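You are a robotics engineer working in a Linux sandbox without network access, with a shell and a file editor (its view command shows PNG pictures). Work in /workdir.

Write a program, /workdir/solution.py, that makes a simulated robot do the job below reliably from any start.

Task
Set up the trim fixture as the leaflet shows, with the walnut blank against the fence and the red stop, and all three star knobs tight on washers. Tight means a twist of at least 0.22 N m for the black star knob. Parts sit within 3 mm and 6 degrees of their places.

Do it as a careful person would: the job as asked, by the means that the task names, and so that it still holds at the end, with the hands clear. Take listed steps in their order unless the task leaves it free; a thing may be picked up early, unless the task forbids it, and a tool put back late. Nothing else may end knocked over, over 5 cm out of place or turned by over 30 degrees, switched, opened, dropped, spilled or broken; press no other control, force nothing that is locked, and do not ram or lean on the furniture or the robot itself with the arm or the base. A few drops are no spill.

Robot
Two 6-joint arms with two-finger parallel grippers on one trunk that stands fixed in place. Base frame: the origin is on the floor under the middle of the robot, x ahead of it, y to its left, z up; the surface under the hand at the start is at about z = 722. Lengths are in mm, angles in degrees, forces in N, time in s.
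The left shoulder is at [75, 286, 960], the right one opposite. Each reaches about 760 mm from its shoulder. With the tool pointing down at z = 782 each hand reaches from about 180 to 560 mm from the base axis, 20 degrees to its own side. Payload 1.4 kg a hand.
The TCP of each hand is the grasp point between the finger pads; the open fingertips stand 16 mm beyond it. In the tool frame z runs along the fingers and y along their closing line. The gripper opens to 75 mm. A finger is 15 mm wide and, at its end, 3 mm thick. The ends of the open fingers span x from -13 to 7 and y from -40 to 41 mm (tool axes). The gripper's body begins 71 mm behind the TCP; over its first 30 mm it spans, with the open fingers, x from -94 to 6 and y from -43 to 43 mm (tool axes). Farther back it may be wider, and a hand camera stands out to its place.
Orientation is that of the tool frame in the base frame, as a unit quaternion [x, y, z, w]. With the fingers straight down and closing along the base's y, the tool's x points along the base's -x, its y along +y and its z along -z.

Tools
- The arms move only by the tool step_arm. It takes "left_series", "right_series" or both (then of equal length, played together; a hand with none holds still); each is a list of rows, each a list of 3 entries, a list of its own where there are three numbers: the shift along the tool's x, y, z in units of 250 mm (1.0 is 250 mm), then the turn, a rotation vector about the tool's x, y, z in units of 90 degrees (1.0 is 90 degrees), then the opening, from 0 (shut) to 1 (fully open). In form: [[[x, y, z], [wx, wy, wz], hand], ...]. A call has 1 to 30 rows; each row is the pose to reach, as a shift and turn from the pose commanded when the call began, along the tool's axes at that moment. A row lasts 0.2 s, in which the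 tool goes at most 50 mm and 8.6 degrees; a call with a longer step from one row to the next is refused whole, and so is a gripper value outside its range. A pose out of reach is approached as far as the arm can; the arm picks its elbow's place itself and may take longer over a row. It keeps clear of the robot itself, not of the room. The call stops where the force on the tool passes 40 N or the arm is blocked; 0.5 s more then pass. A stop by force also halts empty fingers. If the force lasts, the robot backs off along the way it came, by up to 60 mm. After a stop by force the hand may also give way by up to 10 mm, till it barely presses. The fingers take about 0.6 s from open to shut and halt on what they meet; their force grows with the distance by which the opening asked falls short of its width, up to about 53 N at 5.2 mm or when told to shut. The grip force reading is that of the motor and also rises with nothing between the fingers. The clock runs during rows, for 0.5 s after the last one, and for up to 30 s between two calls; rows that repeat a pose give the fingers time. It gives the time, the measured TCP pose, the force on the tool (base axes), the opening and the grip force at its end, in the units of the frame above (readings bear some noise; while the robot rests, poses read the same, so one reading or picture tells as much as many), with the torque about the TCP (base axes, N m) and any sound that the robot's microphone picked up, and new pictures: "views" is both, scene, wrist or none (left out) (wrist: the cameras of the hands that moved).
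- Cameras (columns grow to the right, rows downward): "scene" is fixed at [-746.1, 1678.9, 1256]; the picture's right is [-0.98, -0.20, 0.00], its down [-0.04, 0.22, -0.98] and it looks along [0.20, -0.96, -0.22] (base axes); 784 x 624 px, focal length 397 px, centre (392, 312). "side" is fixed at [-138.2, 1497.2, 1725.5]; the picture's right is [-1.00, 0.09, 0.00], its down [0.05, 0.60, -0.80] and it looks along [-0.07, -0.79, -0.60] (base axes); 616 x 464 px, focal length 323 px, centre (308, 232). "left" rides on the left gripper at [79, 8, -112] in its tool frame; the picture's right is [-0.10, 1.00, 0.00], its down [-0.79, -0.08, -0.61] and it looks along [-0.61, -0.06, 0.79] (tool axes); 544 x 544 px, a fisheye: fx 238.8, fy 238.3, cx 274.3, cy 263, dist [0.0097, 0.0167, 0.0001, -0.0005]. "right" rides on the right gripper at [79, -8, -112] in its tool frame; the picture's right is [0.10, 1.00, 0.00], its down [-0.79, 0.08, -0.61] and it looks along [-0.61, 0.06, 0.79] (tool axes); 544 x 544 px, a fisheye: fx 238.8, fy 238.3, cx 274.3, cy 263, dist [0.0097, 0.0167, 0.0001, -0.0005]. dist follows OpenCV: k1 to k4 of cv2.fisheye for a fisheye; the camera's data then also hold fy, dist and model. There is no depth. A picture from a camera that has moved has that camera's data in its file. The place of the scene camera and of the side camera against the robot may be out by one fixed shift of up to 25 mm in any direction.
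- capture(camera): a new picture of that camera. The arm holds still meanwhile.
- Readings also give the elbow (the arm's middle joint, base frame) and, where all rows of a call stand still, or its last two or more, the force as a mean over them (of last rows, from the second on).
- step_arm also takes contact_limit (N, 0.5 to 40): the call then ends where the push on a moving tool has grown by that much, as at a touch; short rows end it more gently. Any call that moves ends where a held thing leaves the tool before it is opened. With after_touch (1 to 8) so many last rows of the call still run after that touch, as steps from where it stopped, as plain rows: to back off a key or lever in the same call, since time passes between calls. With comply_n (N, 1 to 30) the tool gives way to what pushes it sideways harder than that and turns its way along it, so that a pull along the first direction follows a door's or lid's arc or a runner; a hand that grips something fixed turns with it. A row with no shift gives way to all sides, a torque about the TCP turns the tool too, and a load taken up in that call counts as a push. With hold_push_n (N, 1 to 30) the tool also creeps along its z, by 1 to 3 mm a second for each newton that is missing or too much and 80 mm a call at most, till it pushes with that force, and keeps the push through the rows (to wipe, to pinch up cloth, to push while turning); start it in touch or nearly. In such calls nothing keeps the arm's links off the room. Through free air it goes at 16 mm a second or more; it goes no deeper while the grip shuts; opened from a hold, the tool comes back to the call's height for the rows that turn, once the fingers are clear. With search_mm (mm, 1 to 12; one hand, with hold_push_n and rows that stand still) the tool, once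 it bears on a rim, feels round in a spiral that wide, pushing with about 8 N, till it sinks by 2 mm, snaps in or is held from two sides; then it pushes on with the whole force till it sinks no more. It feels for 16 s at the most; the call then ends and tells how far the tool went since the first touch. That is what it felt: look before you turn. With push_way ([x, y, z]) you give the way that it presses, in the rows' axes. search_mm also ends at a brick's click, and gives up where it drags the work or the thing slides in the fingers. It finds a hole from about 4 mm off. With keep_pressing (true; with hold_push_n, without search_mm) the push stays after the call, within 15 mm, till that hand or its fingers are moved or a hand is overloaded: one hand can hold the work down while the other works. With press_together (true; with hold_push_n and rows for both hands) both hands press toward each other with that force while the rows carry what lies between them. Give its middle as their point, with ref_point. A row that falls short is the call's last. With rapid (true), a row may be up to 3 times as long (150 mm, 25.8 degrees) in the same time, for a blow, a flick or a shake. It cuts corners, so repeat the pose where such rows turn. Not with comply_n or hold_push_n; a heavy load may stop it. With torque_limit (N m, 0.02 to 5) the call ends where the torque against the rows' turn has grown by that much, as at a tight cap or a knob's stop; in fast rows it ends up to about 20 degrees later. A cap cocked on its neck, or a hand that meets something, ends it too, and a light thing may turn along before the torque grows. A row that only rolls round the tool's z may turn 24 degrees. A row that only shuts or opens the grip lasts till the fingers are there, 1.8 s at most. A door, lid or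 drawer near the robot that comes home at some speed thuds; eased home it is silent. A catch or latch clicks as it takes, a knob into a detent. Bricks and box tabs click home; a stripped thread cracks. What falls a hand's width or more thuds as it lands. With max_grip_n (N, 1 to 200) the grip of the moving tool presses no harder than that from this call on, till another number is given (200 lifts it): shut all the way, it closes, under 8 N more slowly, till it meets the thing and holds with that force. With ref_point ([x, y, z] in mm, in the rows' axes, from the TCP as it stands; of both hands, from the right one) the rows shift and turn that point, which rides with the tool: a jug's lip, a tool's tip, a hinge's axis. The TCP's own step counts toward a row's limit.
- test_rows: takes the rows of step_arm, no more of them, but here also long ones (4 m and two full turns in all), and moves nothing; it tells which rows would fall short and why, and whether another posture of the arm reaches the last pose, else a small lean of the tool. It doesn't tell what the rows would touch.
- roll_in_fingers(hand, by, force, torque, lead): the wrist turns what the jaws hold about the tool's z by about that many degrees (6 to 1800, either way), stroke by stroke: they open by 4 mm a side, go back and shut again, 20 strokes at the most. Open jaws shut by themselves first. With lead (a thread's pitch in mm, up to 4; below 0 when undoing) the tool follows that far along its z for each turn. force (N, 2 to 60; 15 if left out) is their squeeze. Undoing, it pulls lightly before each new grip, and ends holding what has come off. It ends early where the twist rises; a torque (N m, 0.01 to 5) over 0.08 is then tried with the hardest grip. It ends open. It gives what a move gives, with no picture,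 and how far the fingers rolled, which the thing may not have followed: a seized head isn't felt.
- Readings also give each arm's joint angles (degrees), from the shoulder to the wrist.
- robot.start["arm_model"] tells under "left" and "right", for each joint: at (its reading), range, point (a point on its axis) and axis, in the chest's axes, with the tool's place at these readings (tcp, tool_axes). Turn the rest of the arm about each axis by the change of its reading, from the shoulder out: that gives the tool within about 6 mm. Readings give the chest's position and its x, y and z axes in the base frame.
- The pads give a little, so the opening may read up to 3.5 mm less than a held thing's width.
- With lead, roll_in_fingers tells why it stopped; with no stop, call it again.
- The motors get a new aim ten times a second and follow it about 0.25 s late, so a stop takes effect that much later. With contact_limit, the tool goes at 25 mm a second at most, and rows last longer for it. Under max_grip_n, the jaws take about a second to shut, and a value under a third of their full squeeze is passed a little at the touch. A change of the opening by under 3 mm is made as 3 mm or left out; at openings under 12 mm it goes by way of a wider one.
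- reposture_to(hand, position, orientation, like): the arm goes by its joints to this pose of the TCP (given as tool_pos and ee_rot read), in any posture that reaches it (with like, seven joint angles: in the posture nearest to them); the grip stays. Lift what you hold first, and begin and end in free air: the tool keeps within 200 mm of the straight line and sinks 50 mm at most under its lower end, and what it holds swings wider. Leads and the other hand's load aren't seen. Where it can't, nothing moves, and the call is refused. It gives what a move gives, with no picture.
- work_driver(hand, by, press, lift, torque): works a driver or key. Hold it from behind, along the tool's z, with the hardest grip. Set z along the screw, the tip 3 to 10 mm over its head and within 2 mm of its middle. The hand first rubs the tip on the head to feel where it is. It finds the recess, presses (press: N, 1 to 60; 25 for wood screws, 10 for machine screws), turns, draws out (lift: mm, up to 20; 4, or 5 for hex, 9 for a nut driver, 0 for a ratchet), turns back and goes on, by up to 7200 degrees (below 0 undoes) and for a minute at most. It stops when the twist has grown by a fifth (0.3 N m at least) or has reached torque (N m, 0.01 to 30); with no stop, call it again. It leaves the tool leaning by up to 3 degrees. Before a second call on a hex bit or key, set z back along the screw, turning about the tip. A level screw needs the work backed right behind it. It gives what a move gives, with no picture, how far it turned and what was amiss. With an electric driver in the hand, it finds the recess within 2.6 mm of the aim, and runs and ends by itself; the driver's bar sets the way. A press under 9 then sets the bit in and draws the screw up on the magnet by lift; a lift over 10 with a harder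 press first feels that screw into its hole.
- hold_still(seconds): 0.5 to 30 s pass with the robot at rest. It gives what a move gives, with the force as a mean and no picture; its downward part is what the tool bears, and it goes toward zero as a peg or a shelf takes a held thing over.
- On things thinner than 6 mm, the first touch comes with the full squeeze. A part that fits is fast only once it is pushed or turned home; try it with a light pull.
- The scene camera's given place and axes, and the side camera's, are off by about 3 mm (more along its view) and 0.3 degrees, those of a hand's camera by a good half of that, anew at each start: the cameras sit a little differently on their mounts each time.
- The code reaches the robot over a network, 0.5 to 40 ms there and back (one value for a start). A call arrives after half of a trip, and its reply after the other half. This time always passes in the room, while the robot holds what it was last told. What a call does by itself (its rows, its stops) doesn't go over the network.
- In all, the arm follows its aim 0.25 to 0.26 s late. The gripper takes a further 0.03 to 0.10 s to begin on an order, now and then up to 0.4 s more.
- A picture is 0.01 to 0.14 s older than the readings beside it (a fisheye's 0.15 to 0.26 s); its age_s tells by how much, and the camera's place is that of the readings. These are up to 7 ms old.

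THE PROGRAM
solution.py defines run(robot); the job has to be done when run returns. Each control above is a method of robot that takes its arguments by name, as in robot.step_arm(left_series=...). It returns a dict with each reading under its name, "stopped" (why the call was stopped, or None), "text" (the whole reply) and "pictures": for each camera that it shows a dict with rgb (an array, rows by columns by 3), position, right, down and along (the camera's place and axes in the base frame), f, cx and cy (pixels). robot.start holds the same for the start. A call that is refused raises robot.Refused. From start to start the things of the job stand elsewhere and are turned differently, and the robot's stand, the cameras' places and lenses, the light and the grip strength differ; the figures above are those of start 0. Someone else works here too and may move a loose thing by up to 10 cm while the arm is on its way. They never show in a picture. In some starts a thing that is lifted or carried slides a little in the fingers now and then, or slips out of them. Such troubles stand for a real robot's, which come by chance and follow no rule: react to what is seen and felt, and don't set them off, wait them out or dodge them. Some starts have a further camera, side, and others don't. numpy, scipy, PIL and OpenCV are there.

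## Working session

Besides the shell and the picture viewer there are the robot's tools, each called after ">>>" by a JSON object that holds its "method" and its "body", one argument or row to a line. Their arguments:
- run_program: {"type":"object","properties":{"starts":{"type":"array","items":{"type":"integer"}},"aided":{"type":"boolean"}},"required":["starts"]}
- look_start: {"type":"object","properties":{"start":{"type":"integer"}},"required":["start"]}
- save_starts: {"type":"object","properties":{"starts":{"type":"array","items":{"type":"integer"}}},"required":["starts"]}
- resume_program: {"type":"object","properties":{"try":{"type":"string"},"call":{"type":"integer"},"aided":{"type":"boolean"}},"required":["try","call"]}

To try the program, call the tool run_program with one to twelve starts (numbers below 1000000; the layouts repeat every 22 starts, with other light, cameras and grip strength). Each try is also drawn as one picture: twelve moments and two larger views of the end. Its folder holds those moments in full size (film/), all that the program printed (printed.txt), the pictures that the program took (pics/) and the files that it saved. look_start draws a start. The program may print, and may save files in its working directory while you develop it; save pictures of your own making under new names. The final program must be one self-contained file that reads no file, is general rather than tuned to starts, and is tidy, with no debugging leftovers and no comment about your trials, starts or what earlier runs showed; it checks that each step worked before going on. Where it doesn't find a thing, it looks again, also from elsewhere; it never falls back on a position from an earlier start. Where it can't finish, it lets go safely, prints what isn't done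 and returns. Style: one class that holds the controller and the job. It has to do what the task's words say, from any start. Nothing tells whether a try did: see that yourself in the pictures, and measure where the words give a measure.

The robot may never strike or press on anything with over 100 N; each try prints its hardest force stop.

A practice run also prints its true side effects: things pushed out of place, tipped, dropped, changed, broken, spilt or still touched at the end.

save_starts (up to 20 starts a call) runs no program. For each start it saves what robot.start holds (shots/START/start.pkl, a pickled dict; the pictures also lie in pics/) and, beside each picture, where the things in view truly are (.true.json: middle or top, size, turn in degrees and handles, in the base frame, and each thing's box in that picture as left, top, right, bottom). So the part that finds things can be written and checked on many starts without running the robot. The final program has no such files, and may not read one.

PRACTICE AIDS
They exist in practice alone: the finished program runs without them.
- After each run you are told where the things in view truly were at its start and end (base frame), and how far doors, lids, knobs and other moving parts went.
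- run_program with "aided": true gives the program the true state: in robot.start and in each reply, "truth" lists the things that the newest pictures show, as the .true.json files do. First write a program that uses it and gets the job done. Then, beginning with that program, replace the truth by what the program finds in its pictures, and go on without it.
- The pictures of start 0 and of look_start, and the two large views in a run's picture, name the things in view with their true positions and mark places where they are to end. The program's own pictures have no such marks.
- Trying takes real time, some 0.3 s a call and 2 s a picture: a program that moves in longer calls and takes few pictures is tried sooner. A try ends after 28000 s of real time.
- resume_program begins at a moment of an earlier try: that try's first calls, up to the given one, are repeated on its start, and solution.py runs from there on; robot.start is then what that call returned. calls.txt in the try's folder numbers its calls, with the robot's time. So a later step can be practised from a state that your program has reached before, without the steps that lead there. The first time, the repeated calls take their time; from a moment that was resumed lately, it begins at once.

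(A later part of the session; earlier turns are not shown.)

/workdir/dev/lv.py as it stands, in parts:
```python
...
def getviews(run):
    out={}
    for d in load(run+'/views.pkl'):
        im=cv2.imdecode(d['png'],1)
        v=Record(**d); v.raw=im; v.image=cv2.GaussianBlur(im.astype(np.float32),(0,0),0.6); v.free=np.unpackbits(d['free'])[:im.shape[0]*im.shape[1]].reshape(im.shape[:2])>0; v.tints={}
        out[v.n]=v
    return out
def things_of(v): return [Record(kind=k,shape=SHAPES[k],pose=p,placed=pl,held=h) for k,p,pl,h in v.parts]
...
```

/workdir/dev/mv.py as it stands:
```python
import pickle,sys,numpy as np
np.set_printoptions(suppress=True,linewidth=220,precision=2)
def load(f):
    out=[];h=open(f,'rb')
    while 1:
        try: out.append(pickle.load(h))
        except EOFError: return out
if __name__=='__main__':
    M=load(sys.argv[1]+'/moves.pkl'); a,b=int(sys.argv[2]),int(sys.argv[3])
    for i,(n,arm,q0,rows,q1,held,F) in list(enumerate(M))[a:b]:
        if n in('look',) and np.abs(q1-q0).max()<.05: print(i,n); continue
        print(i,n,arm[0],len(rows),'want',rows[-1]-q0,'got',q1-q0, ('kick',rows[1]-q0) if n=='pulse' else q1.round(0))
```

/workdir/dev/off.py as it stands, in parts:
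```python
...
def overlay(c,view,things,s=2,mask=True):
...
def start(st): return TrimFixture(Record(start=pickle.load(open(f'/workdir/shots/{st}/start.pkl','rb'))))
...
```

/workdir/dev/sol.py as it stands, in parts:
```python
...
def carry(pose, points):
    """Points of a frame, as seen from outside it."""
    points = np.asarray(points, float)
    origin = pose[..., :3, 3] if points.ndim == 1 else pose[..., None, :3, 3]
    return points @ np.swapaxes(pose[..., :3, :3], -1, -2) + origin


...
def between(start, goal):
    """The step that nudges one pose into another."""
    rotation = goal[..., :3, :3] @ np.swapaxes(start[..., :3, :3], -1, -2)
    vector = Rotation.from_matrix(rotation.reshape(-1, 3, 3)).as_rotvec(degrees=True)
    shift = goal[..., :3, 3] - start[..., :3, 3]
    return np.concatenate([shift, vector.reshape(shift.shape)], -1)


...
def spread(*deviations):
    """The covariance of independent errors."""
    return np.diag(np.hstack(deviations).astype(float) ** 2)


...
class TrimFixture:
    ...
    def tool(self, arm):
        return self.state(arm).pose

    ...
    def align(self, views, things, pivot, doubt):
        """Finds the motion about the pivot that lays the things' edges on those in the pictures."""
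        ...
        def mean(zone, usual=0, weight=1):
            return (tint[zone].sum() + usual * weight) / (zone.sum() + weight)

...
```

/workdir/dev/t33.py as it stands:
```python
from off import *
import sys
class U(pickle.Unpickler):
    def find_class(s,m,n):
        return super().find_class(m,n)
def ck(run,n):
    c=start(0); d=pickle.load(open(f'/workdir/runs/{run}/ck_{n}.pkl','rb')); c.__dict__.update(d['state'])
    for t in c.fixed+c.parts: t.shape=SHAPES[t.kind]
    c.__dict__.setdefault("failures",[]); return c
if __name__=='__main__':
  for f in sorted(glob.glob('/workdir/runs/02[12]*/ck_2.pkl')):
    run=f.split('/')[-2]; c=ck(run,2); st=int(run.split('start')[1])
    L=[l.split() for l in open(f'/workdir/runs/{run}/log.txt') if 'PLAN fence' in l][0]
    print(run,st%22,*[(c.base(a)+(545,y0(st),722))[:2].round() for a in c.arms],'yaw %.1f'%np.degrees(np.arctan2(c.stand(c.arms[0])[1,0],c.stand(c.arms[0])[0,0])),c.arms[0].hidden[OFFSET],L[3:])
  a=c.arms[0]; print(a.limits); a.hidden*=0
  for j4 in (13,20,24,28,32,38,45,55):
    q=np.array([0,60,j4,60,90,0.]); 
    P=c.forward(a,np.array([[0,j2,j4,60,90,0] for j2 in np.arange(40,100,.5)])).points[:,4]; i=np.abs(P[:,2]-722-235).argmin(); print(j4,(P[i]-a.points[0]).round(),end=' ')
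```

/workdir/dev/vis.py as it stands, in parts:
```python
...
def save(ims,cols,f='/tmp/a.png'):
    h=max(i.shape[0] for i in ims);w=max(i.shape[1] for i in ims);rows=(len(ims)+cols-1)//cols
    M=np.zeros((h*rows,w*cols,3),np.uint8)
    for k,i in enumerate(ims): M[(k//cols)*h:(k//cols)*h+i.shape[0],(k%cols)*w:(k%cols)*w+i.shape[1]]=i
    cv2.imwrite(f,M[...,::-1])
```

>>> {"method": "run_program", "body": {
  "starts": [1034,1035,1040,1045,1047,1049,1050,1052,1053,1055,1048,1041],
  "aided": false
}}

```text
start 1034: the program ran to its end; ended at 2218 s after 1066 calls; force stops 0; side effects: none; picture: runs/032_start1034/film.png
truly, at the start (base frame, mm): brass dowel pin middle [460.0, -183.0, 759.0], turned -90.0 degrees; brass dowel pin middle [460.0, -227.0, 759.0], turned -90.0 degrees; beech fence bar middle [545.0, 345.0, 749.0], turned 0.0 degrees; red stop block middle [631.0, -106.0, 742.0], turned -156.0 degrees; walnut edging blank middle [600.0, 418.0, 744.0], turned -178.0 degrees; yellow featherboard middle [592.0, 501.0, 742.0], turned -158.0 degrees; thick steel washer middle [460.0, -122.0, 743.0], turned -90.0 degrees; thick steel washer middle [515.0, -122.0, 743.0], turned -90.0 degrees; thick steel washer middle [570.0, -122.0, 743.0], turned -90.0 degrees; black star knob middle [443.0, -48.0, 746.0], turned -74.0 degrees; black star knob middle [530.0, -195.0, 746.0], turned 0.0 degrees; black star knob middle [558.0, -314.0, 734.0], turned -119.0 degrees; studded fixture plate middle [510.0, 140.0, 759.0], turned -90.0 degrees; fixture parts board middle [545.0, 140.0, 735.0], turned -90.0 degrees
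truly, at the end (base frame, mm): brass dowel pin middle [558.0, 240.0, 764.0], turned -45.0 degrees; brass dowel pin middle [558.0, 40.0, 764.0], turned -78.0 degrees; beech fence bar middle [558.0, 141.0, 766.0], turned -90.0 degrees; red stop block middle [506.0, 28.0, 759.0], turned -90.0 degrees; walnut edging blank middle [537.0, 160.0, 761.0], turned 90.0 degrees; yellow featherboard middle [499.0, 174.0, 759.0], turned -90.0 degrees; thick steel washer middle [485.0, 220.0, 768.0], turned -76.0 degrees; thick steel washer middle [493.0, 28.0, 768.0], turned -74.0 degrees; thick steel washer middle [485.0, 130.0, 768.0], turned -75.0 degrees; black star knob middle [485.0, 220.0, 782.0], turned -76.0 degrees; black star knob middle [485.0, 130.0, 782.0], turned 81.0 degrees; black star knob middle [493.0, 28.0, 782.0], turned -162.0 degrees; studded fixture plate middle [509.0, 140.0, 759.0], turned -90.0 degrees
Trying again, since the arm does not reach far enough with the washer.
Trying again, since the knob is no longer where it was.
The trim fixture is set up.

start 1035: the program ran to its end; ended at 2144 s after 1027 calls; force stops 0; side effects: none; picture: runs/032_start1035/film.png
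truly, at the start (base frame, mm): brass dowel pin middle [460.0, -183.0, 759.0], turned -90.0 degrees; brass dowel pin middle [460.0, -227.0, 759.0], turned -90.0 degrees; beech fence bar middle [545.0, 345.0, 749.0], turned 0.0 degrees; red stop block middle [654.0, 36.0, 742.0], turned -144.0 degrees; walnut edging blank middle [545.0, 405.0, 744.0], turned 0.0 degrees; yellow featherboard middle [584.0, 504.0, 742.0], turned -165.0 degrees; thick steel washer middle [460.0, -122.0, 743.0], turned -90.0 degrees; thick steel washer middle [515.0, -122.0, 743.0], turned -90.0 degrees; thick steel washer middle [570.0, -122.0, 743.0], turned -90.0 degrees; black star knob middle [412.0, -77.0, 746.0], turned -177.0 degrees; black star knob middle [579.0, -179.0, 746.0], turned 58.0 degrees; black star knob middle [644.0, -277.0, 737.0], turned 152.0 degrees; studded fixture plate middle [510.0, 140.0, 759.0], turned -90.0 degrees; fixture parts board middle [545.0, 140.0, 735.0], turned -90.0 degrees
truly, at the end (base frame, mm): brass dowel pin middle [558.0, 240.0, 764.0], turned -59.0 degrees; brass dowel pin middle [557.0, 40.0, 764.0], turned -76.0 degrees; beech fence bar middle [557.0, 140.0, 766.0], turned -90.0 degrees; red stop block middle [506.0, 29.0, 759.0], turned -90.0 degrees; walnut edging blank middle [536.0, 161.0, 761.0], turned -90.0 degrees; yellow featherboard middle [500.0, 175.0, 759.0], turned -91.0 degrees; thick steel washer middle [485.0, 220.0, 768.0], turned -76.0 degrees; thick steel washer middle [485.0, 130.0, 768.0], turned -105.0 degrees; thick steel washer middle [493.0, 28.0, 768.0], turned -77.0 degrees; black star knob middle [486.0, 220.0, 782.0], turned -130.0 degrees; black star knob middle [486.0, 130.0, 782.0], turned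 154.0 degrees; black star knob middle [493.0, 28.0, 782.0], turned -104.0 degrees; studded fixture plate middle [510.0, 140.0, 759.0], turned -90.0 degrees; fixture parts board middle [545.0, 140.0, 735.0], turned -90.0 degrees
Trying again, since the right arm was stopped: stopped in row 9 (right hand): the held thing left the tool; the commanded pose is now the measured one.
The trim fixture is set up.

start 1040: the program ran to its end; ended at 2171 s after 1056 calls; force stops 0; side effects: none; picture: runs/032_start1040/film.png
truly, at the start (base frame, mm): brass dowel pin middle [460.0, -83.0, 759.0], turned -90.0 degrees; brass dowel pin middle [460.0, -127.0, 759.0], turned -90.0 degrees; beech fence bar middle [545.0, 445.0, 749.0], turned 0.0 degrees; red stop block middle [621.0, 218.0, 742.0], turned 0.0 degrees; walnut edging blank middle [545.0, 505.0, 744.0], turned 0.0 degrees; yellow featherboard middle [598.0, 618.0, 742.0], turned 75.0 degrees; thick steel washer middle [460.0, -22.0, 743.0], turned -90.0 degrees; thick steel washer middle [515.0, -22.0, 743.0], turned -90.0 degrees; thick steel washer middle [570.0, -22.0, 743.0], turned -90.0 degrees; black star knob middle [390.0, 32.0, 746.0], turned -84.0 degrees; black star knob middle [514.0, -146.0, 746.0], turned -154.0 degrees; black star knob middle [618.0, -116.0, 746.0], turned 124.0 degrees; studded fixture plate middle [510.0, 240.0, 759.0], turned -90.0 degrees; fixture parts board middle [545.0, 240.0, 735.0], turned -90.0 degrees
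truly, at the end (base frame, mm): brass dowel pin middle [558.0, 141.0, 764.0], turned -59.0 degrees; beech fence bar middle [558.0, 241.0, 766.0], turned -90.0 degrees; red stop block middle [507.0, 129.0, 759.0], turned -90.0 degrees; walnut edging blank middle [537.0, 261.0, 761.0], turned -90.0 degrees; yellow featherboard middle [501.0, 275.0, 759.0], turned -90.0 degrees; thick steel washer middle [487.0, 320.0, 768.0], turned 60.0 degrees; thick steel washer middle [486.0, 231.0, 768.0], turned -75.0 degrees; black star knob middle [486.0, 320.0, 782.0], turned -60.0 degrees; black star knob middle [494.0, 128.0, 782.0], turned -71.0 degrees; black star knob middle [486.0, 230.0, 782.0], turned -135.0 degrees; studded fixture plate middle [510.0, 240.0, 759.0], turned -90.0 degrees; fixture parts board middle [545.0, 240.0, 735.0], turned -90.0 degrees
The trim fixture is set up.

start 1045: the program ran to its end; ended at 2782 s after 1301 calls; force stops 0; side effects: none; picture: runs/032_start1045/film.png
truly, at the start (base frame, mm): brass dowel pin middle [460.0, -183.0, 759.0], turned -90.0 degrees; brass dowel pin middle [460.0, -227.0, 759.0], turned -90.0 degrees; beech fence bar middle [545.0, 345.0, 749.0], turned 0.0 degrees; red stop block middle [680.0, 122.0, 742.0], turned -169.0 degrees; walnut edging blank middle [632.0, 408.0, 744.0], turned 176.0 degrees; yellow featherboard middle [544.0, 529.0, 742.0], turned -111.0 degrees; thick steel washer middle [460.0, -122.0, 743.0], turned -90.0 degrees; thick steel washer middle [515.0, -122.0, 743.0], turned -90.0 degrees; thick steel washer middle [570.0, -122.0, 743.0], turned -90.0 degrees; black star knob middle [418.0, -62.0, 746.0], turned -100.0 degrees; black star knob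 middle [556.0, -272.0, 735.0], turned -62.0 degrees; black star knob middle [625.0, -275.0, 737.0], turned -6.0 degrees; studded fixture plate middle [510.0, 140.0, 759.0], turned -90.0 degrees
truly, at the end (base frame, mm): brass dowel pin middle [558.0, 240.0, 764.0], turned -58.0 degrees; brass dowel pin middle [558.0, 40.0, 764.0], turned -77.0 degrees; beech fence bar middle [558.0, 140.0, 766.0], turned -90.0 degrees; red stop block middle [506.0, 28.0, 759.0], turned -91.0 degrees; walnut edging blank middle [537.0, 160.0, 761.0], turned 90.0 degrees; yellow featherboard middle [500.0, 174.0, 759.0], turned -90.0 degrees; thick steel washer middle [486.0, 221.0, 768.0], turned -76.0 degrees; thick steel washer middle [485.0, 130.0, 768.0], turned -75.0 degrees; thick steel washer middle [493.0, 28.0, 768.0], turned -77.0 degrees; black star knob middle [486.0, 130.0, 782.0], turned -90.0 degrees; black star knob middle [486.0, 220.0, 782.0], turned -15.0 degrees; black star knob middle [493.0, 28.0, 782.0], turned 136.0 degrees; studded fixture plate middle [510.0, 140.0, 759.0], turned -90.0 degrees; fixture parts board middle [545.0, 140.0, 735.0], turned -90.0 degrees
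Trying again, since the stop is no longer where it was.
Trying again, since the left arm was stopped: stopped in row 9 (left hand): the held thing left the tool; the commanded pose is now the measured one.
Trying again, since the left arm was stopped: stopped in row 9 (left hand): the held thing left the tool; the commanded pose is now the measured one.
Trying again, since the right arm was stopped: stopped in row 21 (right hand): the held thing left the tool; the commanded pose is now the measured one.
Trying again, since the jaws do not get round the knob.
Trying again, since the left arm was stopped: stopped in row 15 (left hand): the held thing left the tool; the commanded pose is now the measured one.
Trying again, since the knob is no longer where it was.
Trying again, since the knob is no longer where it was.
The trim fixture is set up.

start 1047: the program ran to its end; ended at 2304 s after 1132 calls; force stops 0; side effects: none; picture: runs/032_start1047/film.png
truly, at the start (base frame, mm): brass dowel pin middle [460.0, -283.0, 759.0], turned -90.0 degrees; brass dowel pin middle [460.0, -327.0, 759.0], turned -90.0 degrees; beech fence bar middle [545.0, 245.0, 749.0], turned 0.0 degrees; red stop block middle [639.0, 145.0, 742.0], turned 108.0 degrees; walnut edging blank middle [614.0, 362.0, 744.0], turned 0.0 degrees; yellow featherboard middle [480.0, 422.0, 742.0], turned -9.0 degrees; thick steel washer middle [460.0, -222.0, 743.0], turned -90.0 degrees; thick steel washer middle [515.0, -222.0, 743.0], turned -90.0 degrees; thick steel washer middle [570.0, -222.0, 743.0], turned -90.0 degrees; black star knob middle [428.0, -157.0, 746.0], turned 176.0 degrees; black star knob middle [507.0, -300.0, 746.0], turned 21.0 degrees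; black star knob middle [626.0, -339.0, 746.0], turned 112.0 degrees; studded fixture plate middle [510.0, 40.0, 759.0], turned -90.0 degrees; fixture parts board middle [545.0, 40.0, 735.0], turned -90.0 degrees
truly, at the end (base frame, mm): brass dowel pin middle [557.0, -60.0, 764.0], turned -60.0 degrees; beech fence bar middle [557.0, 40.0, 766.0], turned 90.0 degrees; red stop block middle [505.0, -73.0, 759.0], turned -92.0 degrees; walnut edging blank middle [536.0, 58.0, 761.0], turned -90.0 degrees; yellow featherboard middle [499.0, 75.0, 759.0], turned -90.0 degrees; thick steel washer middle [485.0, 120.0, 768.0], turned -62.0 degrees; thick steel washer middle [486.0, 30.0, 768.0], turned -64.0 degrees; thick steel washer middle [492.0, -72.0, 768.0], turned -76.0 degrees; black star knob middle [485.0, 120.0, 782.0], turned -149.0 degrees; black star knob middle [485.0, 30.0, 782.0], turned 29.0 degrees; black star knob middle [493.0, -72.0, 782.0], turned 149.0 degrees
The trim fixture is set up.

start 1049: the program ran to its end; ended at 1897 s after 916 calls; force stops 0; side effects: none; picture: runs/032_start1049/film.png
truly, at the start (base frame, mm): brass dowel pin middle [460.0, -233.0, 759.0], turned -90.0 degrees; brass dowel pin middle [460.0, -277.0, 759.0], turned -90.0 degrees; beech fence bar middle [545.0, 295.0, 749.0], turned 0.0 degrees; red stop block middle [647.0, 6.0, 742.0], turned 51.0 degrees; walnut edging blank middle [545.0, 355.0, 744.0], turned 0.0 degrees; yellow featherboard middle [589.0, 457.0, 742.0], turned 55.0 degrees; thick steel washer middle [460.0, -172.0, 743.0], turned -90.0 degrees; thick steel washer middle [515.0, -172.0, 743.0], turned -90.0 degrees; thick steel washer middle [570.0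, -172.0, 743.0], turned -90.0 degrees; black star knob middle [499.0, -107.0, 746.0], turned -66.0 degrees; black star knob middle [538.0, -231.0, 746.0], turned -27.0 degrees; black star knob middle [607.0, -275.0, 746.0], turned -54.0 degrees; studded fixture plate middle [510.0, 90.0, 759.0], turned -90.0 degrees; fixture parts board middle [545.0, 90.0, 735.0], turned -90.0 degrees
truly, at the end (base frame, mm): brass dowel pin middle [557.0, 190.0, 764.0], turned -57.0 degrees; beech fence bar middle [557.0, 91.0, 766.0], turned -90.0 degrees; red stop block middle [506.0, -23.0, 759.0], turned -92.0 degrees; walnut edging blank middle [536.0, 108.0, 761.0], turned -90.0 degrees; yellow featherboard middle [499.0, 125.0, 759.0], turned -90.0 degrees; thick steel washer middle [485.0, 170.0, 768.0], turned -85.0 degrees; thick steel washer middle [493.0, -22.0, 768.0], turned -76.0 degrees; black star knob middle [485.0, 170.0, 782.0], turned -27.0 degrees; black star knob middle [485.0, 80.0, 782.0], turned -14.0 degrees; black star knob middle [493.0, -22.0, 782.0], turned -32.0 degrees; studded fixture plate middle [509.0, 90.0, 759.0], turned -90.0 degrees
Trying again, since the stop is no longer where it was.
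The trim fixture is set up.

start 1050: the program ran to its end; ended at 2004 s after 968 calls; force stops 0; side effects: none; picture: runs/032_start1050/film.png
truly, at the start (base frame, mm): brass dowel pin middle [460.0, -183.0, 759.0], turned -90.0 degrees; brass dowel pin middle [460.0, -227.0, 759.0], turned -90.0 degrees; beech fence bar middle [545.0, 345.0, 749.0], turned 0.0 degrees; red stop block middle [649.0, 162.0, 742.0], turned -143.0 degrees; walnut edging blank middle [545.0, 405.0, 744.0], turned 0.0 degrees; yellow featherboard middle [575.0, 512.0, 742.0], turned -35.0 degrees; thick steel washer middle [460.0, -122.0, 743.0], turned -90.0 degrees; thick steel washer middle [515.0, -122.0, 743.0], turned -90.0 degrees; thick steel washer middle [570.0, -122.0, 743.0], turned -90.0 degrees; black star knob middle [470.0, -65.0, 746.0], turned 0.0 degrees; black star knob middle [549.0, -244.0, 746.0], turned -63.0 degrees; black star knob middle [620.0, -170.0, 746.0], turned 36.0 degrees; studded fixture plate middle [510.0, 140.0, 759.0], turned -90.0 degrees; fixture parts board middle [545.0, 140.0, 735.0], turned -90.0 degrees
truly, at the end (base frame, mm): brass dowel pin middle [557.0, 40.0, 764.0], turned -58.0 degrees; beech fence bar middle [557.0, 140.0, 766.0], turned 90.0 degrees; red stop block middle [506.0, 27.0, 759.0], turned -91.0 degrees; walnut edging blank middle [535.0, 159.0, 761.0], turned -90.0 degrees; yellow featherboard middle [500.0, 176.0, 759.0], turned -90.0 degrees; thick steel washer middle [486.0, 130.0, 768.0], turned -76.0 degrees; thick steel washer middle [493.0, 27.0, 768.0], turned -76.0 degrees; black star knob middle [486.0, 220.0, 782.0], turned 44.0 degrees; black star knob middle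 [493.0, 28.0, 782.0], turned -26.0 degrees; black star knob middle [485.0, 130.0, 782.0], turned 83.0 degrees; studded fixture plate middle [509.0, 140.0, 759.0], turned -90.0 degrees; fixture parts board middle [545.0, 140.0, 735.0], turned -90.0 degrees
The trim fixture is set up.

start 1052: the program ran to its end; ended at 2222 s after 1069 calls; force stops 0; side effects: none; picture: runs/032_start1052/film.png
truly, at the start (base frame, mm): brass dowel pin middle [460.0, -183.0, 759.0], turned -90.0 degrees; brass dowel pin middle [460.0, -227.0, 759.0], turned -90.0 degrees; beech fence bar middle [545.0, 345.0, 749.0], turned 0.0 degrees; red stop block middle [655.0, 25.0, 742.0], turned -118.0 degrees; walnut edging blank middle [569.0, 418.0, 744.0], turned 9.0 degrees; yellow featherboard middle [512.0, 538.0, 742.0], turned 26.0 degrees; thick steel washer middle [460.0, -122.0, 743.0], turned -90.0 degrees; thick steel washer middle [515.0, -122.0, 743.0], turned -90.0 degrees; thick steel washer middle [570.0, -122.0, 743.0], turned -90.0 degrees; black star knob middle [405.0, -85.0, 746.0], turned 93.0 degrees; black star knob middle [566.0, -229.0, 746.0], turned 24.0 degrees; studded fixture plate middle [510.0, 140.0, 759.0], turned -90.0 degrees; fixture parts board middle [545.0, 140.0, 735.0], turned -90.0 degrees
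truly, at the end (base frame, mm): brass dowel pin middle [557.0, 240.0, 764.0], turned -57.0 degrees; brass dowel pin middle [557.0, 40.0, 764.0], turned -57.0 degrees; beech fence bar middle [557.0, 141.0, 766.0], turned 90.0 degrees; red stop block middle [506.0, 28.0, 759.0], turned -91.0 degrees; walnut edging blank middle [535.0, 160.0, 761.0], turned -90.0 degrees; yellow featherboard middle [500.0, 175.0, 759.0], turned -90.0 degrees; thick steel washer middle [486.0, 220.0, 768.0], turned -76.0 degrees; thick steel washer middle [485.0, 130.0, 768.0], turned -63.0 degrees; thick steel washer middle [492.0, 28.0, 768.0], turned -77.0 degrees; black star knob middle [486.0, 220.0, 782.0], turned 104.0 degrees; black star knob middle [485.0, 130.0, 782.0], turned 90.0 degrees; black star knob middle [493.0, 28.0, 782.0], turned -43.0 degrees; studded fixture plate middle [509.0, 140.0, 759.0], turned -90.0 degrees; fixture parts board middle [545.0, 140.0, 735.0], turned -90.0 degrees
The trim fixture is set up.

start 1053: the program ran to its end; ended at 2113 s after 1007 calls; force stops 0; side effects: none; picture: runs/032_start1053/film.png
truly, at the start (base frame, mm): brass dowel pin middle [460.0, -133.0, 759.0], turned -90.0 degrees; brass dowel pin middle [460.0, -177.0, 759.0], turned -90.0 degrees; beech fence bar middle [542.0, 380.0, 749.0], turned 2.0 degrees; red stop block middle [663.0, 129.0, 742.0], turned -36.0 degrees; walnut edging blank middle [545.0, 455.0, 744.0], turned 0.0 degrees; yellow featherboard middle [578.0, 599.0, 740.0], turned 172.0 degrees; thick steel washer middle [460.0, -72.0, 743.0], turned -90.0 degrees; thick steel washer middle [515.0, -72.0, 743.0], turned -90.0 degrees; thick steel washer middle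 [570.0, -72.0, 743.0], turned -90.0 degrees; black star knob middle [421.0, -7.0, 746.0], turned -12.0 degrees; black star knob middle [551.0, -170.0, 746.0], turned 61.0 degrees; black star knob middle [638.0, -104.0, 746.0], turned -25.0 degrees
truly, at the end (base frame, mm): brass dowel pin middle [558.0, 90.0, 764.0], turned -59.0 degrees; beech fence bar middle [558.0, 191.0, 766.0], turned -90.0 degrees; red stop block middle [507.0, 77.0, 759.0], turned -90.0 degrees; walnut edging blank middle [537.0, 209.0, 761.0], turned -90.0 degrees; yellow featherboard middle [501.0, 224.0, 759.0], turned -90.0 degrees; thick steel washer middle [486.0, 180.0, 768.0], turned -75.0 degrees; thick steel washer middle [494.0, 78.0, 768.0], turned -64.0 degrees; black star knob middle [486.0, 270.0, 782.0], turned 5.0 degrees; black star knob middle [494.0, 78.0, 782.0], turned 106.0 degrees; black star knob middle [486.0, 180.0, 782.0], turned 50.0 degrees; studded fixture plate middle [510.0, 190.0, 759.0], turned -90.0 degrees; fixture parts board middle [545.0, 190.0, 735.0], turned -90.0 degrees
Trying again, since the featherboard is no longer where it was.
The trim fixture is set up.

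start 1055: the program ran to its end; ended at 2172 s after 1047 calls; force stops 0; side effects: none; picture: runs/032_start1055/film.png
truly, at the start (base frame, mm): brass dowel pin middle [460.0, -183.0, 759.0], turned -90.0 degrees; brass dowel pin middle [460.0, -227.0, 759.0], turned -90.0 degrees; beech fence bar middle [545.0, 345.0, 749.0], turned 0.0 degrees; red stop block middle [656.0, -26.0, 742.0], turned 37.0 degrees; walnut edging blank middle [545.0, 405.0, 744.0], turned 0.0 degrees; yellow featherboard middle [507.0, 518.0, 742.0], turned 104.0 degrees; thick steel washer middle [460.0, -122.0, 743.0], turned -90.0 degrees; thick steel washer middle [515.0, -122.0, 743.0], turned -90.0 degrees; thick steel washer middle [570.0, -122.0, 743.0], turned -90.0 degrees; black star knob middle [470.0, -65.0, 746.0], turned 0.0 degrees; black star knob middle [530.0, -195.0, 746.0], turned 0.0 degrees; black star knob middle [631.0, -171.0, 746.0], turned 23.0 degrees; studded fixture plate middle [510.0, 140.0, 759.0], turned -90.0 degrees; fixture parts board middle [545.0, 140.0, 735.0], turned -90.0 degrees
truly, at the end (base frame, mm): brass dowel pin middle [558.0, 240.0, 764.0], turned -48.0 degrees; brass dowel pin middle [558.0, 40.0, 764.0], turned -75.0 degrees; beech fence bar middle [558.0, 140.0, 766.0], turned -90.0 degrees; red stop block middle [506.0, 28.0, 759.0], turned -91.0 degrees; walnut edging blank middle [537.0, 160.0, 761.0], turned -90.0 degrees; yellow featherboard middle [500.0, 175.0, 759.0], turned -90.0 degrees; thick steel washer middle [486.0, 220.0, 768.0], turned -75.0 degrees; thick steel washer middle [485.0, 130.0, 768.0], turned -75.0 degrees; thick steel washer middle [494.0, 28.0, 768.0], turned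 -61.0 degrees; black star knob middle [486.0, 220.0, 782.0], turned 49.0 degrees; black star knob middle [486.0, 130.0, 782.0], turned 92.0 degrees; black star knob middle [493.0, 28.0, 782.0], turned 29.0 degrees; studded fixture plate middle [510.0, 140.0, 759.0], turned -90.0 degrees; fixture parts board middle [545.0, 140.0, 735.0], turned -90.0 degrees
The trim fixture is set up.

start 1048: the program ran to its end; ended at 892 s after 429 calls; force stops 0; side effects: none; picture: runs/032_start1048/film.png
truly, at the start (base frame, mm): brass dowel pin middle [460.0, -183.0, 759.0], turned -90.0 degrees; brass dowel pin middle [460.0, -227.0, 759.0], turned -90.0 degrees; beech fence bar middle [545.0, 345.0, 749.0], turned 0.0 degrees; red stop block middle [652.0, 124.0, 742.0], turned -71.0 degrees; walnut edging blank middle [545.0, 405.0, 744.0], turned 0.0 degrees; yellow featherboard middle [501.0, 533.0, 742.0], turned -105.0 degrees; thick steel washer middle [460.0, -122.0, 743.0], turned -90.0 degrees; thick steel washer middle [515.0, -122.0, 743.0], turned -90.0 degrees; thick steel washer middle [570.0, -122.0, 743.0], turned -90.0 degrees; black star knob middle [366.0, -54.0, 737.0], turned -138.0 degrees; black star knob middle [510.0, -195.0, 746.0], turned 57.0 degrees; black star knob middle [629.0, -239.0, 746.0], turned -25.0 degrees; studded fixture plate middle [510.0, 140.0, 759.0], turned -90.0 degrees; fixture parts board middle [545.0, 140.0, 735.0], turned -90.0 degrees
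truly, at the end (base frame, mm): brass dowel pin middle [558.0, 240.0, 764.0], turned -47.0 degrees; brass dowel pin middle [558.0, 40.0, 764.0], turned -77.0 degrees; beech fence bar middle [557.0, 140.0, 766.0], turned 90.0 degrees; red stop block middle [507.0, 27.0, 759.0], turned -90.0 degrees; walnut edging blank middle [536.0, 160.0, 761.0], turned -90.0 degrees; yellow featherboard middle [501.0, 533.0, 742.0], turned -105.0 degrees; thick steel washer middle [460.0, -122.0, 743.0], turned -90.0 degrees; thick steel washer middle [515.0, -122.0, 743.0], turned -90.0 degrees; thick steel washer middle [570.0, -122.0, 743.0], turned -90.0 degrees; black star knob middle [366.0, -54.0, 737.0], turned -138.0 degrees; black star knob middle [510.0, -195.0, 746.0], turned 57.0 degrees; black star knob middle [629.0, -239.0, 746.0], turned -25.0 degrees; studded fixture plate middle [510.0, 140.0, 759.0], turned -90.0 degrees
Trying again, since the arm does not reach far enough with the fence.
Trying again, since the left arm was stopped: stopped in row 8 (left hand): the held thing left the tool; the commanded pose is now the measured one.
Trying again, since the blank does not lie where it was put.
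Trying again, since the blank is no longer where it was.
Trying again, since neither hand can take the blank.
Trying again, since neither hand can take the blank.
Trying again, since neither hand can take the blank.
Trying again, since neither hand can take the blank.
Gave up, since it went wrong too often. Not done: blank, featherboard, washer, washer, washer, knob, knob, knob.

start 1041: the program ran to its end; ended at 2097 s after 1003 calls; force stops 0; side effects: none; picture: runs/032_start1041/film.png
truly, at the start (base frame, mm): brass dowel pin middle [460.0, -233.0, 759.0], turned -90.0 degrees; brass dowel pin middle [460.0, -277.0, 759.0], turned -90.0 degrees; beech fence bar middle [535.0, 302.0, 749.0], turned 177.0 degrees; red stop block middle [663.0, -144.0, 742.0], turned 56.0 degrees; walnut edging blank middle [545.0, 355.0, 744.0], turned 0.0 degrees; yellow featherboard middle [511.0, 474.0, 742.0], turned -36.0 degrees; thick steel washer middle [460.0, -172.0, 743.0], turned -90.0 degrees; thick steel washer middle [515.0, -172.0, 743.0], turned -90.0 degrees; thick steel washer middle [570.0, -172.0, 743.0], turned -90.0 degrees; black star knob middle [387.0, -112.0, 746.0], turned -99.0 degrees; black star knob middle [530.0, -245.0, 746.0], turned 0.0 degrees; black star knob middle [599.0, -272.0, 746.0], turned 127.0 degrees; studded fixture plate middle [510.0, 90.0, 759.0], turned -90.0 degrees; fixture parts board middle [545.0, 90.0, 735.0], turned -90.0 degrees
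truly, at the end (base frame, mm): brass dowel pin middle [558.0, 189.0, 764.0], turned -57.0 degrees; beech fence bar middle [557.0, 90.0, 766.0], turned -90.0 degrees; red stop block middle [506.0, -22.0, 759.0], turned -91.0 degrees; walnut edging blank middle [536.0, 110.0, 761.0], turned -90.0 degrees; yellow featherboard middle [500.0, 126.0, 759.0], turned -90.0 degrees; thick steel washer middle [486.0, 170.0, 768.0], turned -90.0 degrees; thick steel washer middle [485.0, 79.0, 768.0], turned -61.0 degrees; thick steel washer middle [492.0, -22.0, 768.0], turned -78.0 degrees; black star knob middle [485.0, 170.0, 782.0], turned -88.0 degrees; black star knob middle [485.0, 80.0, 782.0], turned 45.0 degrees; black star knob middle [493.0, -22.0, 782.0], turned 148.0 degrees
Trying again, since the pin is no longer where it was.
The trim fixture is set up.
```

```bash
cd /workdir; awk '/CKPT 4/{p=1} p' runs/032_start1048/log.txt | grep -v "truth" | awk '!/refine/ || c++<0' | cut -c1-150 | head -70
```

```text
300 == CKPT 4 t=610 real=1085 cpu=80
306   view 87 l 140/280 [-2.4  0.8 -0.4  0.  -0.1  0.2]
308   view 88 l 79/142 [ 0.4  0.3  0.2 -0.1 -0.1  0.1]
308 fetch blank [  0.  265.2  25. ] [(np.float64(0.36), [-0.9, 265.4, 22.9])]
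308 PLAN blank left 6.09 0.58 1
310   view 89 l 120/272 [ 0.7 -0.8  0.3  0.   0.   0.1]
310 hover blank 0.48
313 gripped 11.0 [ 0.2 -0.2  0.9  0.2 -0.2  0. ]
314   view 90 l 87/209 [ 0.5 -1.1  0.3  0.1  0.1  0. ]
318 MISHAP the left arm was stopped: stopped in row 8 (left hand): the held thing left the tool; the commanded pose is now the measured one
325   view 91 l 189/352 [ 0.   0.5 -0.1 -0.  -0.2 -0.1]
327   view 92 l 92/162 [ 0.  -0.6 -0.1  0.  -0.2  0.1]
327 fetch blank [ 24.1 134.1  25. ] [(np.float64(0.58), [19.4, 251.8, 21.6])]
327 PLAN blank left 7.2 1.38 1
329   view 93 l 123/280 [-0.8  0.5 -0.  -0.  -0.1  0.1]
329 hover blank 0.47
336 gripped 11.0 [ 0.3  0.2  1.   0.1 -0.1 -0.1]
337   view 94 l 93/203 [ 0.2 -0.9  0.4  0.   0.1 -0.1]
340   view 95 l 158/250 [ 0.6  0.4 -0.1 -0.1 -0.2 -0.3]
343   view 96 l 153/248 [ 0.8  0.5  0.4  0.1 -0.  -0. ]
343 put [ 1.7 -0.5 -0.2 -0.5 -0.4 -0. ] [ 1.1  0.4 -0.5]
347   view 97 l 176/296 [-0.1  1.   0.1 -0.1 -0.2  0.1]
349   view 98 l 110/313 [-1.4  0.1  0.1 -0.  -0.2 -0. ]
349 SEAT blank 0.46 [ 1.8 -2.3 -5.6 -0.4 -1.1  0.5]
349 MISHAP the blank does not lie where it was put
355   view 99 l 194/315 [-0.6 -0.1  0.   0.1 -0.2 -0.2]
357   view 100 l 176/320 [-0.8 -1.  -0.4 -0.1 -0.  -0.2]
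357 fetch blank [-15.8  26.   25. ] [(np.float64(0.61), [-18.1, 29.4, 38.8])]
359   view 101 l 145/323 [ 0.7  0.5 -0.2 -0.  -0.   0.2]
359 hover blank 0.51
370   view 102 l 132/233 [ 0.7 -1.2 -0.1  0.1 -0.  -0.1]
370 pushed [-23.7 134.3  36.1] 134.56 [-17.7 130.2  38.4] 129.56
374   view 103 l 132/234 [ 0.2  0.  -0.1 -0.1  0.  -0. ]
374 pushed [-24.1 133.2  36. ] 133.8 [-17.8 129.7  38.4] 129.56
377   view 104 l 168/245 [-0.5  0.5  0.5 -0.2 -0.2  0.1]
379 squeezed 41.5
383   view 105 l 183/305 [ 0.1  0.7 -0.   0.  -0.2  0.1]
385   view 106 l 110/318 [-1.3 -0.4 -0.2 -0.  -0.2  0. ]
385 SEAT blank 0.46 [ 2.8  1.3 -6.3 -0.2 -1.3 -0.1]
387   view 107 l 139/242 [-0.3 -0.2 -0.3  0.   0.2  0.2]
387 hover blank 0.05
387 MISHAP the blank is no longer where it was
394   view 108 l 172/302 [ 0.3 -0.1 -0.   0.  -0.2 -0.2]
396   view 109 l 106/318 [-1.2  0.   0.1 -0.1 -0.2  0. ]
396 fetch blank [-6.1 20.2 25. ] [(np.float64(0.34), [-5.0, 21.5, 32.4])]
396 PLAN blank
396 MISHAP neither hand can take the blank
402   view 110 l 175/303 [ 0.3 -0.1 -0.1  0.  -0.1 -0. ]
404   view 111 l 108/316 [-1.   0.3 -0.2 -0.1 -0.2 -0. ]
404 fetch blank [-5.  21.5 25. ] [(np.float64(0.37), [-5.0, 21.4, 32.4])]
404 PLAN blank
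404 MISHAP neither hand can take the blank
410   view 112 l 176/301 [ 0.3  0.1 -0.   0.  -0.1 -0.1]
412   view 113 l 108/314 [-0.9  0.3 -0.1 -0.1 -0.2  0. ]
412 fetch blank [-5.  21.4 25. ] [(np.float64(0.39), [-5.3, 21.3, 32.7])]
412 PLAN blank
412 MISHAP neither hand can take the blank
418   view 114 l 174/303 [ 0.2  0.2  0.1  0.1 -0.1 -0. ]
420   view 115 l 107/317 [-1.   0.3  0.  -0.  -0.1  0. ]
420 fetch blank [-5.3 21.3 25. ] [(np.float64(0.34), [-5.1, 21.4, 32.5])]
420 PLAN blank
420 MISHAP neither hand can take the blank
429 END t=892 real=1445 cpu=156
```

```bash
cd /workdir/dev; cat > t55.py <<'E'
from t33 import *
from lv import getviews, things_of
V=getviews('/workdir/runs/032_start1048'); c=start(0); ims=[]
for n in (97,98,100,105,106,109):
    v=V[n]; c.parts=things_of(v); P=v.pose
    res=[]
    for s in ((1,.3),(3,.7),(6,1.5)):
        f=c.align([v],c.fixed,P[:3,3],spread([s[0]]*3,[s[1]]*3)); res.append((round(f.merit),round(f.count),between(P,np.linalg.inv(f.motion)@P).round(1).tolist()))
    print(n,v.joints.round(),P[:3,3].round(),res)
v=V[106]; c.parts=things_of(v)
save([overlay(c,v,c.fixed+[t for t in c.parts if t.placed],3)[100:900,100:1550]],1)
E
export OMP_NUM_THREADS=1 OPENBLAS_NUM_THREADS=1; python3 t55.py
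```

```text
97 [ 14.  43.  73.  43.  75. -29.] [-93. 110. 205.] [(177, 297, [-0.1, 0.2, -0.1, -0.0, -0.0, 0.0]), (177, 298, [-0.3, 0.4, -0.2, -0.0, -0.1, 0.0]), (177, 297, [-0.3, 0.4, -0.2, -0.0, -0.1, 0.0])]
98 [ 19.  47.  69.  45. 106.  28.] [-133.   -8.  194.] [(111, 314, [-0.2, 0.1, -0.1, -0.0, -0.1, -0.0]), (142, 309, [3.0, -0.1, -0.5, 0.1, 0.1, 0.1]), (142, 309, [3.0, -0.1, -0.4, 0.1, 0.1, 0.0])]
100 [ 16.  60.  46.  63. 100.  28.] [-111.    4.  199.] [(176, 320, [-0.1, -0.0, -0.0, 0.0, -0.0, -0.0]), (176, 320, [-0.1, -0.0, -0.1, 0.0, -0.0, -0.0]), (176, 320, [-0.1, -0.0, -0.1, 0.0, -0.0, -0.0])]
105 [ 14.  43.  73.  43.  75. -30.] [-94. 111. 204.] [(183, 306, [-0.1, 0.1, -0.1, -0.0, -0.0, 0.0]), (184, 308, [-0.2, 0.2, -0.1, -0.0, -0.0, 0.0]), (184, 308, [-0.2, 0.2, -0.1, -0.0, -0.0, 0.0])]
106 [ 19.  47.  69.  45. 106.  28.] [-133.   -8.  195.] [(112, 318, [-0.2, 0.0, -0.1, 0.0, -0.1, -0.0]), (141, 312, [3.1, -0.1, -0.2, 0.1, 0.2, 0.0]), (141, 312, [3.1, -0.1, -0.1, 0.1, 0.2, 0.0])]
109 [ 19.  48.  71.  42. 106.  29.] [-130.   -7.  181.] [(108, 318, [-0.1, 0.0, -0.1, -0.0, -0.0, -0.0]), (138, 310, [2.9, -0.2, -0.4, 0.1, 0.1, 0.0]), (138, 310, [2.9, -0.2, -0.4, 0.1, 0.1, 0.0])]
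```

View /tmp/a.png

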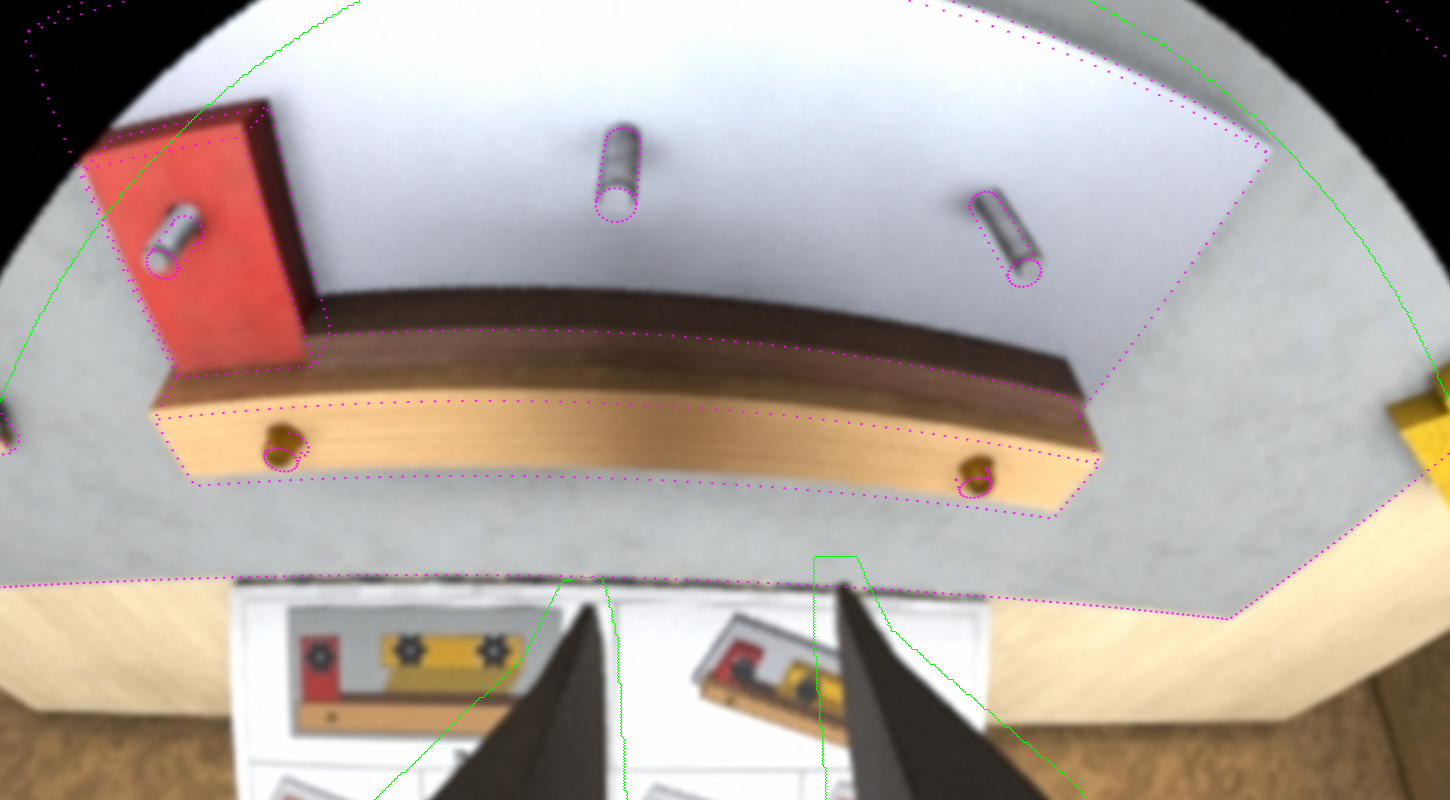

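```bash
cd /workdir/dev; cat > t56.py <<'E'
from t33 import *
from lv import getviews, things_of
c=start(0); out=[]
for run in sys.argv[2:]:
    V=getviews('/workdir/runs/'+run)
    for n,v in V.items():
        c.parts=things_of(v); P=v.pose
        f0=c.align([v],c.fixed,P[:3,3],spread([.8]*3,[.25]*3)); t0=time.time()
        f=c.align([v],c.fixed,P[:3,3],spread([3]*3,[.7]*3))
        if f and f0:
            Q=np.linalg.inv(f.motion)@P; T=v.tool[:3,3]
            out.append((run[9:],n,f0.merit,f0.count,f.merit,f.count,between(P,Q),between(v.before,P),between(v.before,Q),np.linalg.norm(carry(Q@np.linalg.inv(P),T)-T),time.time()-t0))
    del V
pickle.dump(out,open(sys.argv[1],'wb'))
E
export OMP_NUM_THREADS=1 OPENBLAS_NUM_THREADS=1; (python3 t56.py /tmp/o1.pkl 032_start1048 032_start1034 032_start1040 032_start1047 &  python3 t56.py /tmp/o2.pkl 032_start1053 032_start1041 032_start1045; wait); cat > /tmp/s.py <<'E'
import pickle,numpy as np
np.set_printoptions(precision=1,suppress=True,linewidth=200)
O=pickle.load(open('/tmp/o1.pkl','rb'))+pickle.load(open('/tmp/o2.pkl','rb')); print(len(O),'t',np.mean([o[-1] for o in O]))
r=np.array([o[4]/o[2] for o in O]); d=np.array([np.linalg.norm(o[6][:3]) for o in O])
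print('moved>1.2:',(d>1.2).sum(),'ratio pct',np.percentile(r,[1,10,50,90,99]).round(2).tolist())
for o in sorted(O,key=lambda o:-o[4]/o[2])[:32]: print(o[0],o[1],'%d/%d -> %d/%d'%o[2:6],o[6],'prior dist %.1f -> %.1f'%(np.linalg.norm(o[7][:3]),np.linalg.norm(o[8][:3])),'tool %.1f'%o[9])
E
python3 /tmp/s.py
```

```text
1352 t 0.033161423086414676
moved>1.2: 121 ratio pct [0.96, 0.99, 1.0, 1.01, 1.28]
1048 54 138/409 -> 230/407 [ 3.4 -0.   1.   0.1  0.2 -0.2] prior dist 1.4 -> 2.2 tool 2.9
1048 62 136/411 -> 225/412 [ 3.6  0.2  1.   0.1  0.3 -0.2] prior dist 0.5 -> 3.5 tool 3.1
1047 18 120/354 -> 188/356 [ 0.1 -2.4 -0.   0.1 -0.   0. ] prior dist 0.8 -> 2.0 tool 2.2
1034 31 125/371 -> 194/371 [ 0.2 -2.5  0.   0.1  0.   0.1] prior dist 1.0 -> 2.1 tool 2.3
1048 58 161/390 -> 244/393 [ 3.2  0.1  0.7  0.   0.2 -0.2] prior dist 1.1 -> 3.0 tool 2.8
1048 59 139/292 -> 211/298 [ 3.5 -0.4  0.7 -0.   0.2  0.1] prior dist 0.8 -> 3.8 tool 3.1
1048 55 139/291 -> 204/299 [ 2.9 -0.8  0.7  0.1  0.1  0. ] prior dist 0.7 -> 2.8 tool 2.8
1048 63 148/301 -> 215/305 [ 3.4 -0.4  0.3 -0.   0.2 -0. ] prior dist 0.7 -> 3.2 tool 3.1
1047 75 38/109 -> 55/111 [ 0.3 -0.7  2.1 -0.1  0.1 -0. ] prior dist 0.4 -> 1.9 tool 2.1
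1045 209 87/140 -> 122/148 [-6.2 -1.   3.5 -0.1  0.8 -0.3] prior dist 1.8 -> 8.9 tool 6.3
1047 74 61/127 -> 83/126 [-0.3 -0.9  2.6 -0.   0.4  0. ] prior dist 3.0 -> 0.9 tool 2.3
1048 75 77/189 -> 105/196 [-7.   4.   3.4 -0.1  0.7  0.4] prior dist 1.4 -> 9.6 tool 8.3
1041 99 132/164 -> 172/205 [-0.   0.1 -0.  -0.  -0.  -0. ] prior dist 0.1 -> 0.2 tool 0.0
1045 18 94/197 -> 121/198 [-2.5 -1.4  6.6  0.1  1.6  0.1] prior dist 1.4 -> 8.1 tool 6.9
1048 109 107/318 -> 138/309 [ 2.9 -0.2 -0.4  0.1  0.1  0. ] prior dist 1.2 -> 1.7 tool 2.8
1045 210 79/122 -> 101/122 [ 5.5  0.  -0.4 -0.   0.  -0.6] prior dist 0.6 -> 5.7 tool 6.9
1048 98 111/313 -> 141/309 [ 3.  -0.1 -0.5  0.1  0.1  0.1] prior dist 1.4 -> 1.7 tool 3.0
1048 115 107/317 -> 136/304 [ 2.8 -0.2 -0.4  0.1  0.1  0. ] prior dist 1.0 -> 1.8 tool 2.7
1048 106 111/317 -> 141/312 [ 3.1 -0.1 -0.2  0.1  0.2  0. ] prior dist 1.4 -> 1.8 tool 2.9
1048 111 108/316 -> 136/304 [ 2.8 -0.2 -0.3  0.1  0.1  0. ] prior dist 1.1 -> 1.8 tool 2.7
1048 113 108/314 -> 132/299 [ 2.7 -0.2 -0.3  0.1  0.1  0. ] prior dist 1.0 -> 1.8 tool 2.6
1053 79 71/151 -> 86/146 [ 1.3 -1.9 -1.6 -0.2 -0.  -0.1] prior dist 1.8 -> 2.3 tool 2.5
1047 159 105/243 -> 127/241 [ 5.1  0.1 -3.7  0.   2.4 -0. ] prior dist 0.1 -> 6.3 tool 6.1
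1048 74 100/232 -> 122/233 [-4.1  6.5  2.3 -0.   0.3  0. ] prior dist 2.8 -> 10.4 tool 8.0
1034 15 103/205 -> 124/207 [-2.1 -6.3  7.4 -0.1  1.9 -0.1] prior dist 1.2 -> 10.8 tool 9.4
1041 76 178/376 -> 211/378 [ 0.7  1.5  2.2  0.1  0.4 -0.3] prior dist 0.9 -> 2.8 tool 1.7
1045 199 86/128 -> 102/129 [-2.3 -0.1  2.2  0.   0.8 -0. ] prior dist 0.8 -> 3.9 tool 3.2
1041 111 77/116 -> 91/119 [ 0.3  0.3  3.4 -0.1  0.9 -0.1] prior dist 0.8 -> 4.2 tool 3.2
1034 188 160/261 -> 187/262 [-3.2  0.5  4.   0.3  0.2  0.3] prior dist 0.2 -> 5.0 tool 5.6
1045 186 106/224 -> 122/221 [-6.6 -2.6  2.1  0.   0.3  0.2] prior dist 1.2 -> 8.6 tool 7.1
1047 107 107/222 -> 123/221 [ 1.  -0.2  0.7 -0.1  0.2  0.2] prior dist 1.0 -> 0.9 tool 0.6
1040 79 73/147 -> 84/149 [-1.7  7.4  2.2 -0.1  1.3  0.3] prior dist 1.0 -> 7.6 tool 7.9
```

```bash
cd /workdir/dev; cat > t57.py <<'E'
from t33 import *
from lv import getviews, things_of
c=start(0); ims=[]
for run,n in ((1045,209),(1048,75),(1045,18)):
    v=getviews('/workdir/runs/032_start%d'%run)[n]; c.parts=things_of(v); P=v.pose
    f=max((c.align([v],c.fixed,P[:3,3],spread([3]*3,[.7]*3)) for _ in range(4)),key=lambda f:f.merit)
    for Q in (P,np.linalg.inv(f.motion)@P):
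        v.pose=Q; ims.append(cv2.resize(overlay(c,v,c.fixed+[t for t in c.parts if t.placed],2,False)[:720],(900,596),interpolation=cv2.INTER_AREA))
    print(run,n,f.merit,between(P,Q))
save(ims,2)
E
export OMP_NUM_THREADS=1 OPENBLAS_NUM_THREADS=1; python3 t57.py
```

```text
1045 209 122.72409197105343 [-6.16 -1.04  3.49 -0.06  0.79 -0.28]
1048 75 106.37740115710145 [-6.91  3.95  3.35 -0.06  0.74  0.41]
1045 18 121.68801472326038 [-2.47 -1.36  6.63  0.11  1.6   0.14]
```

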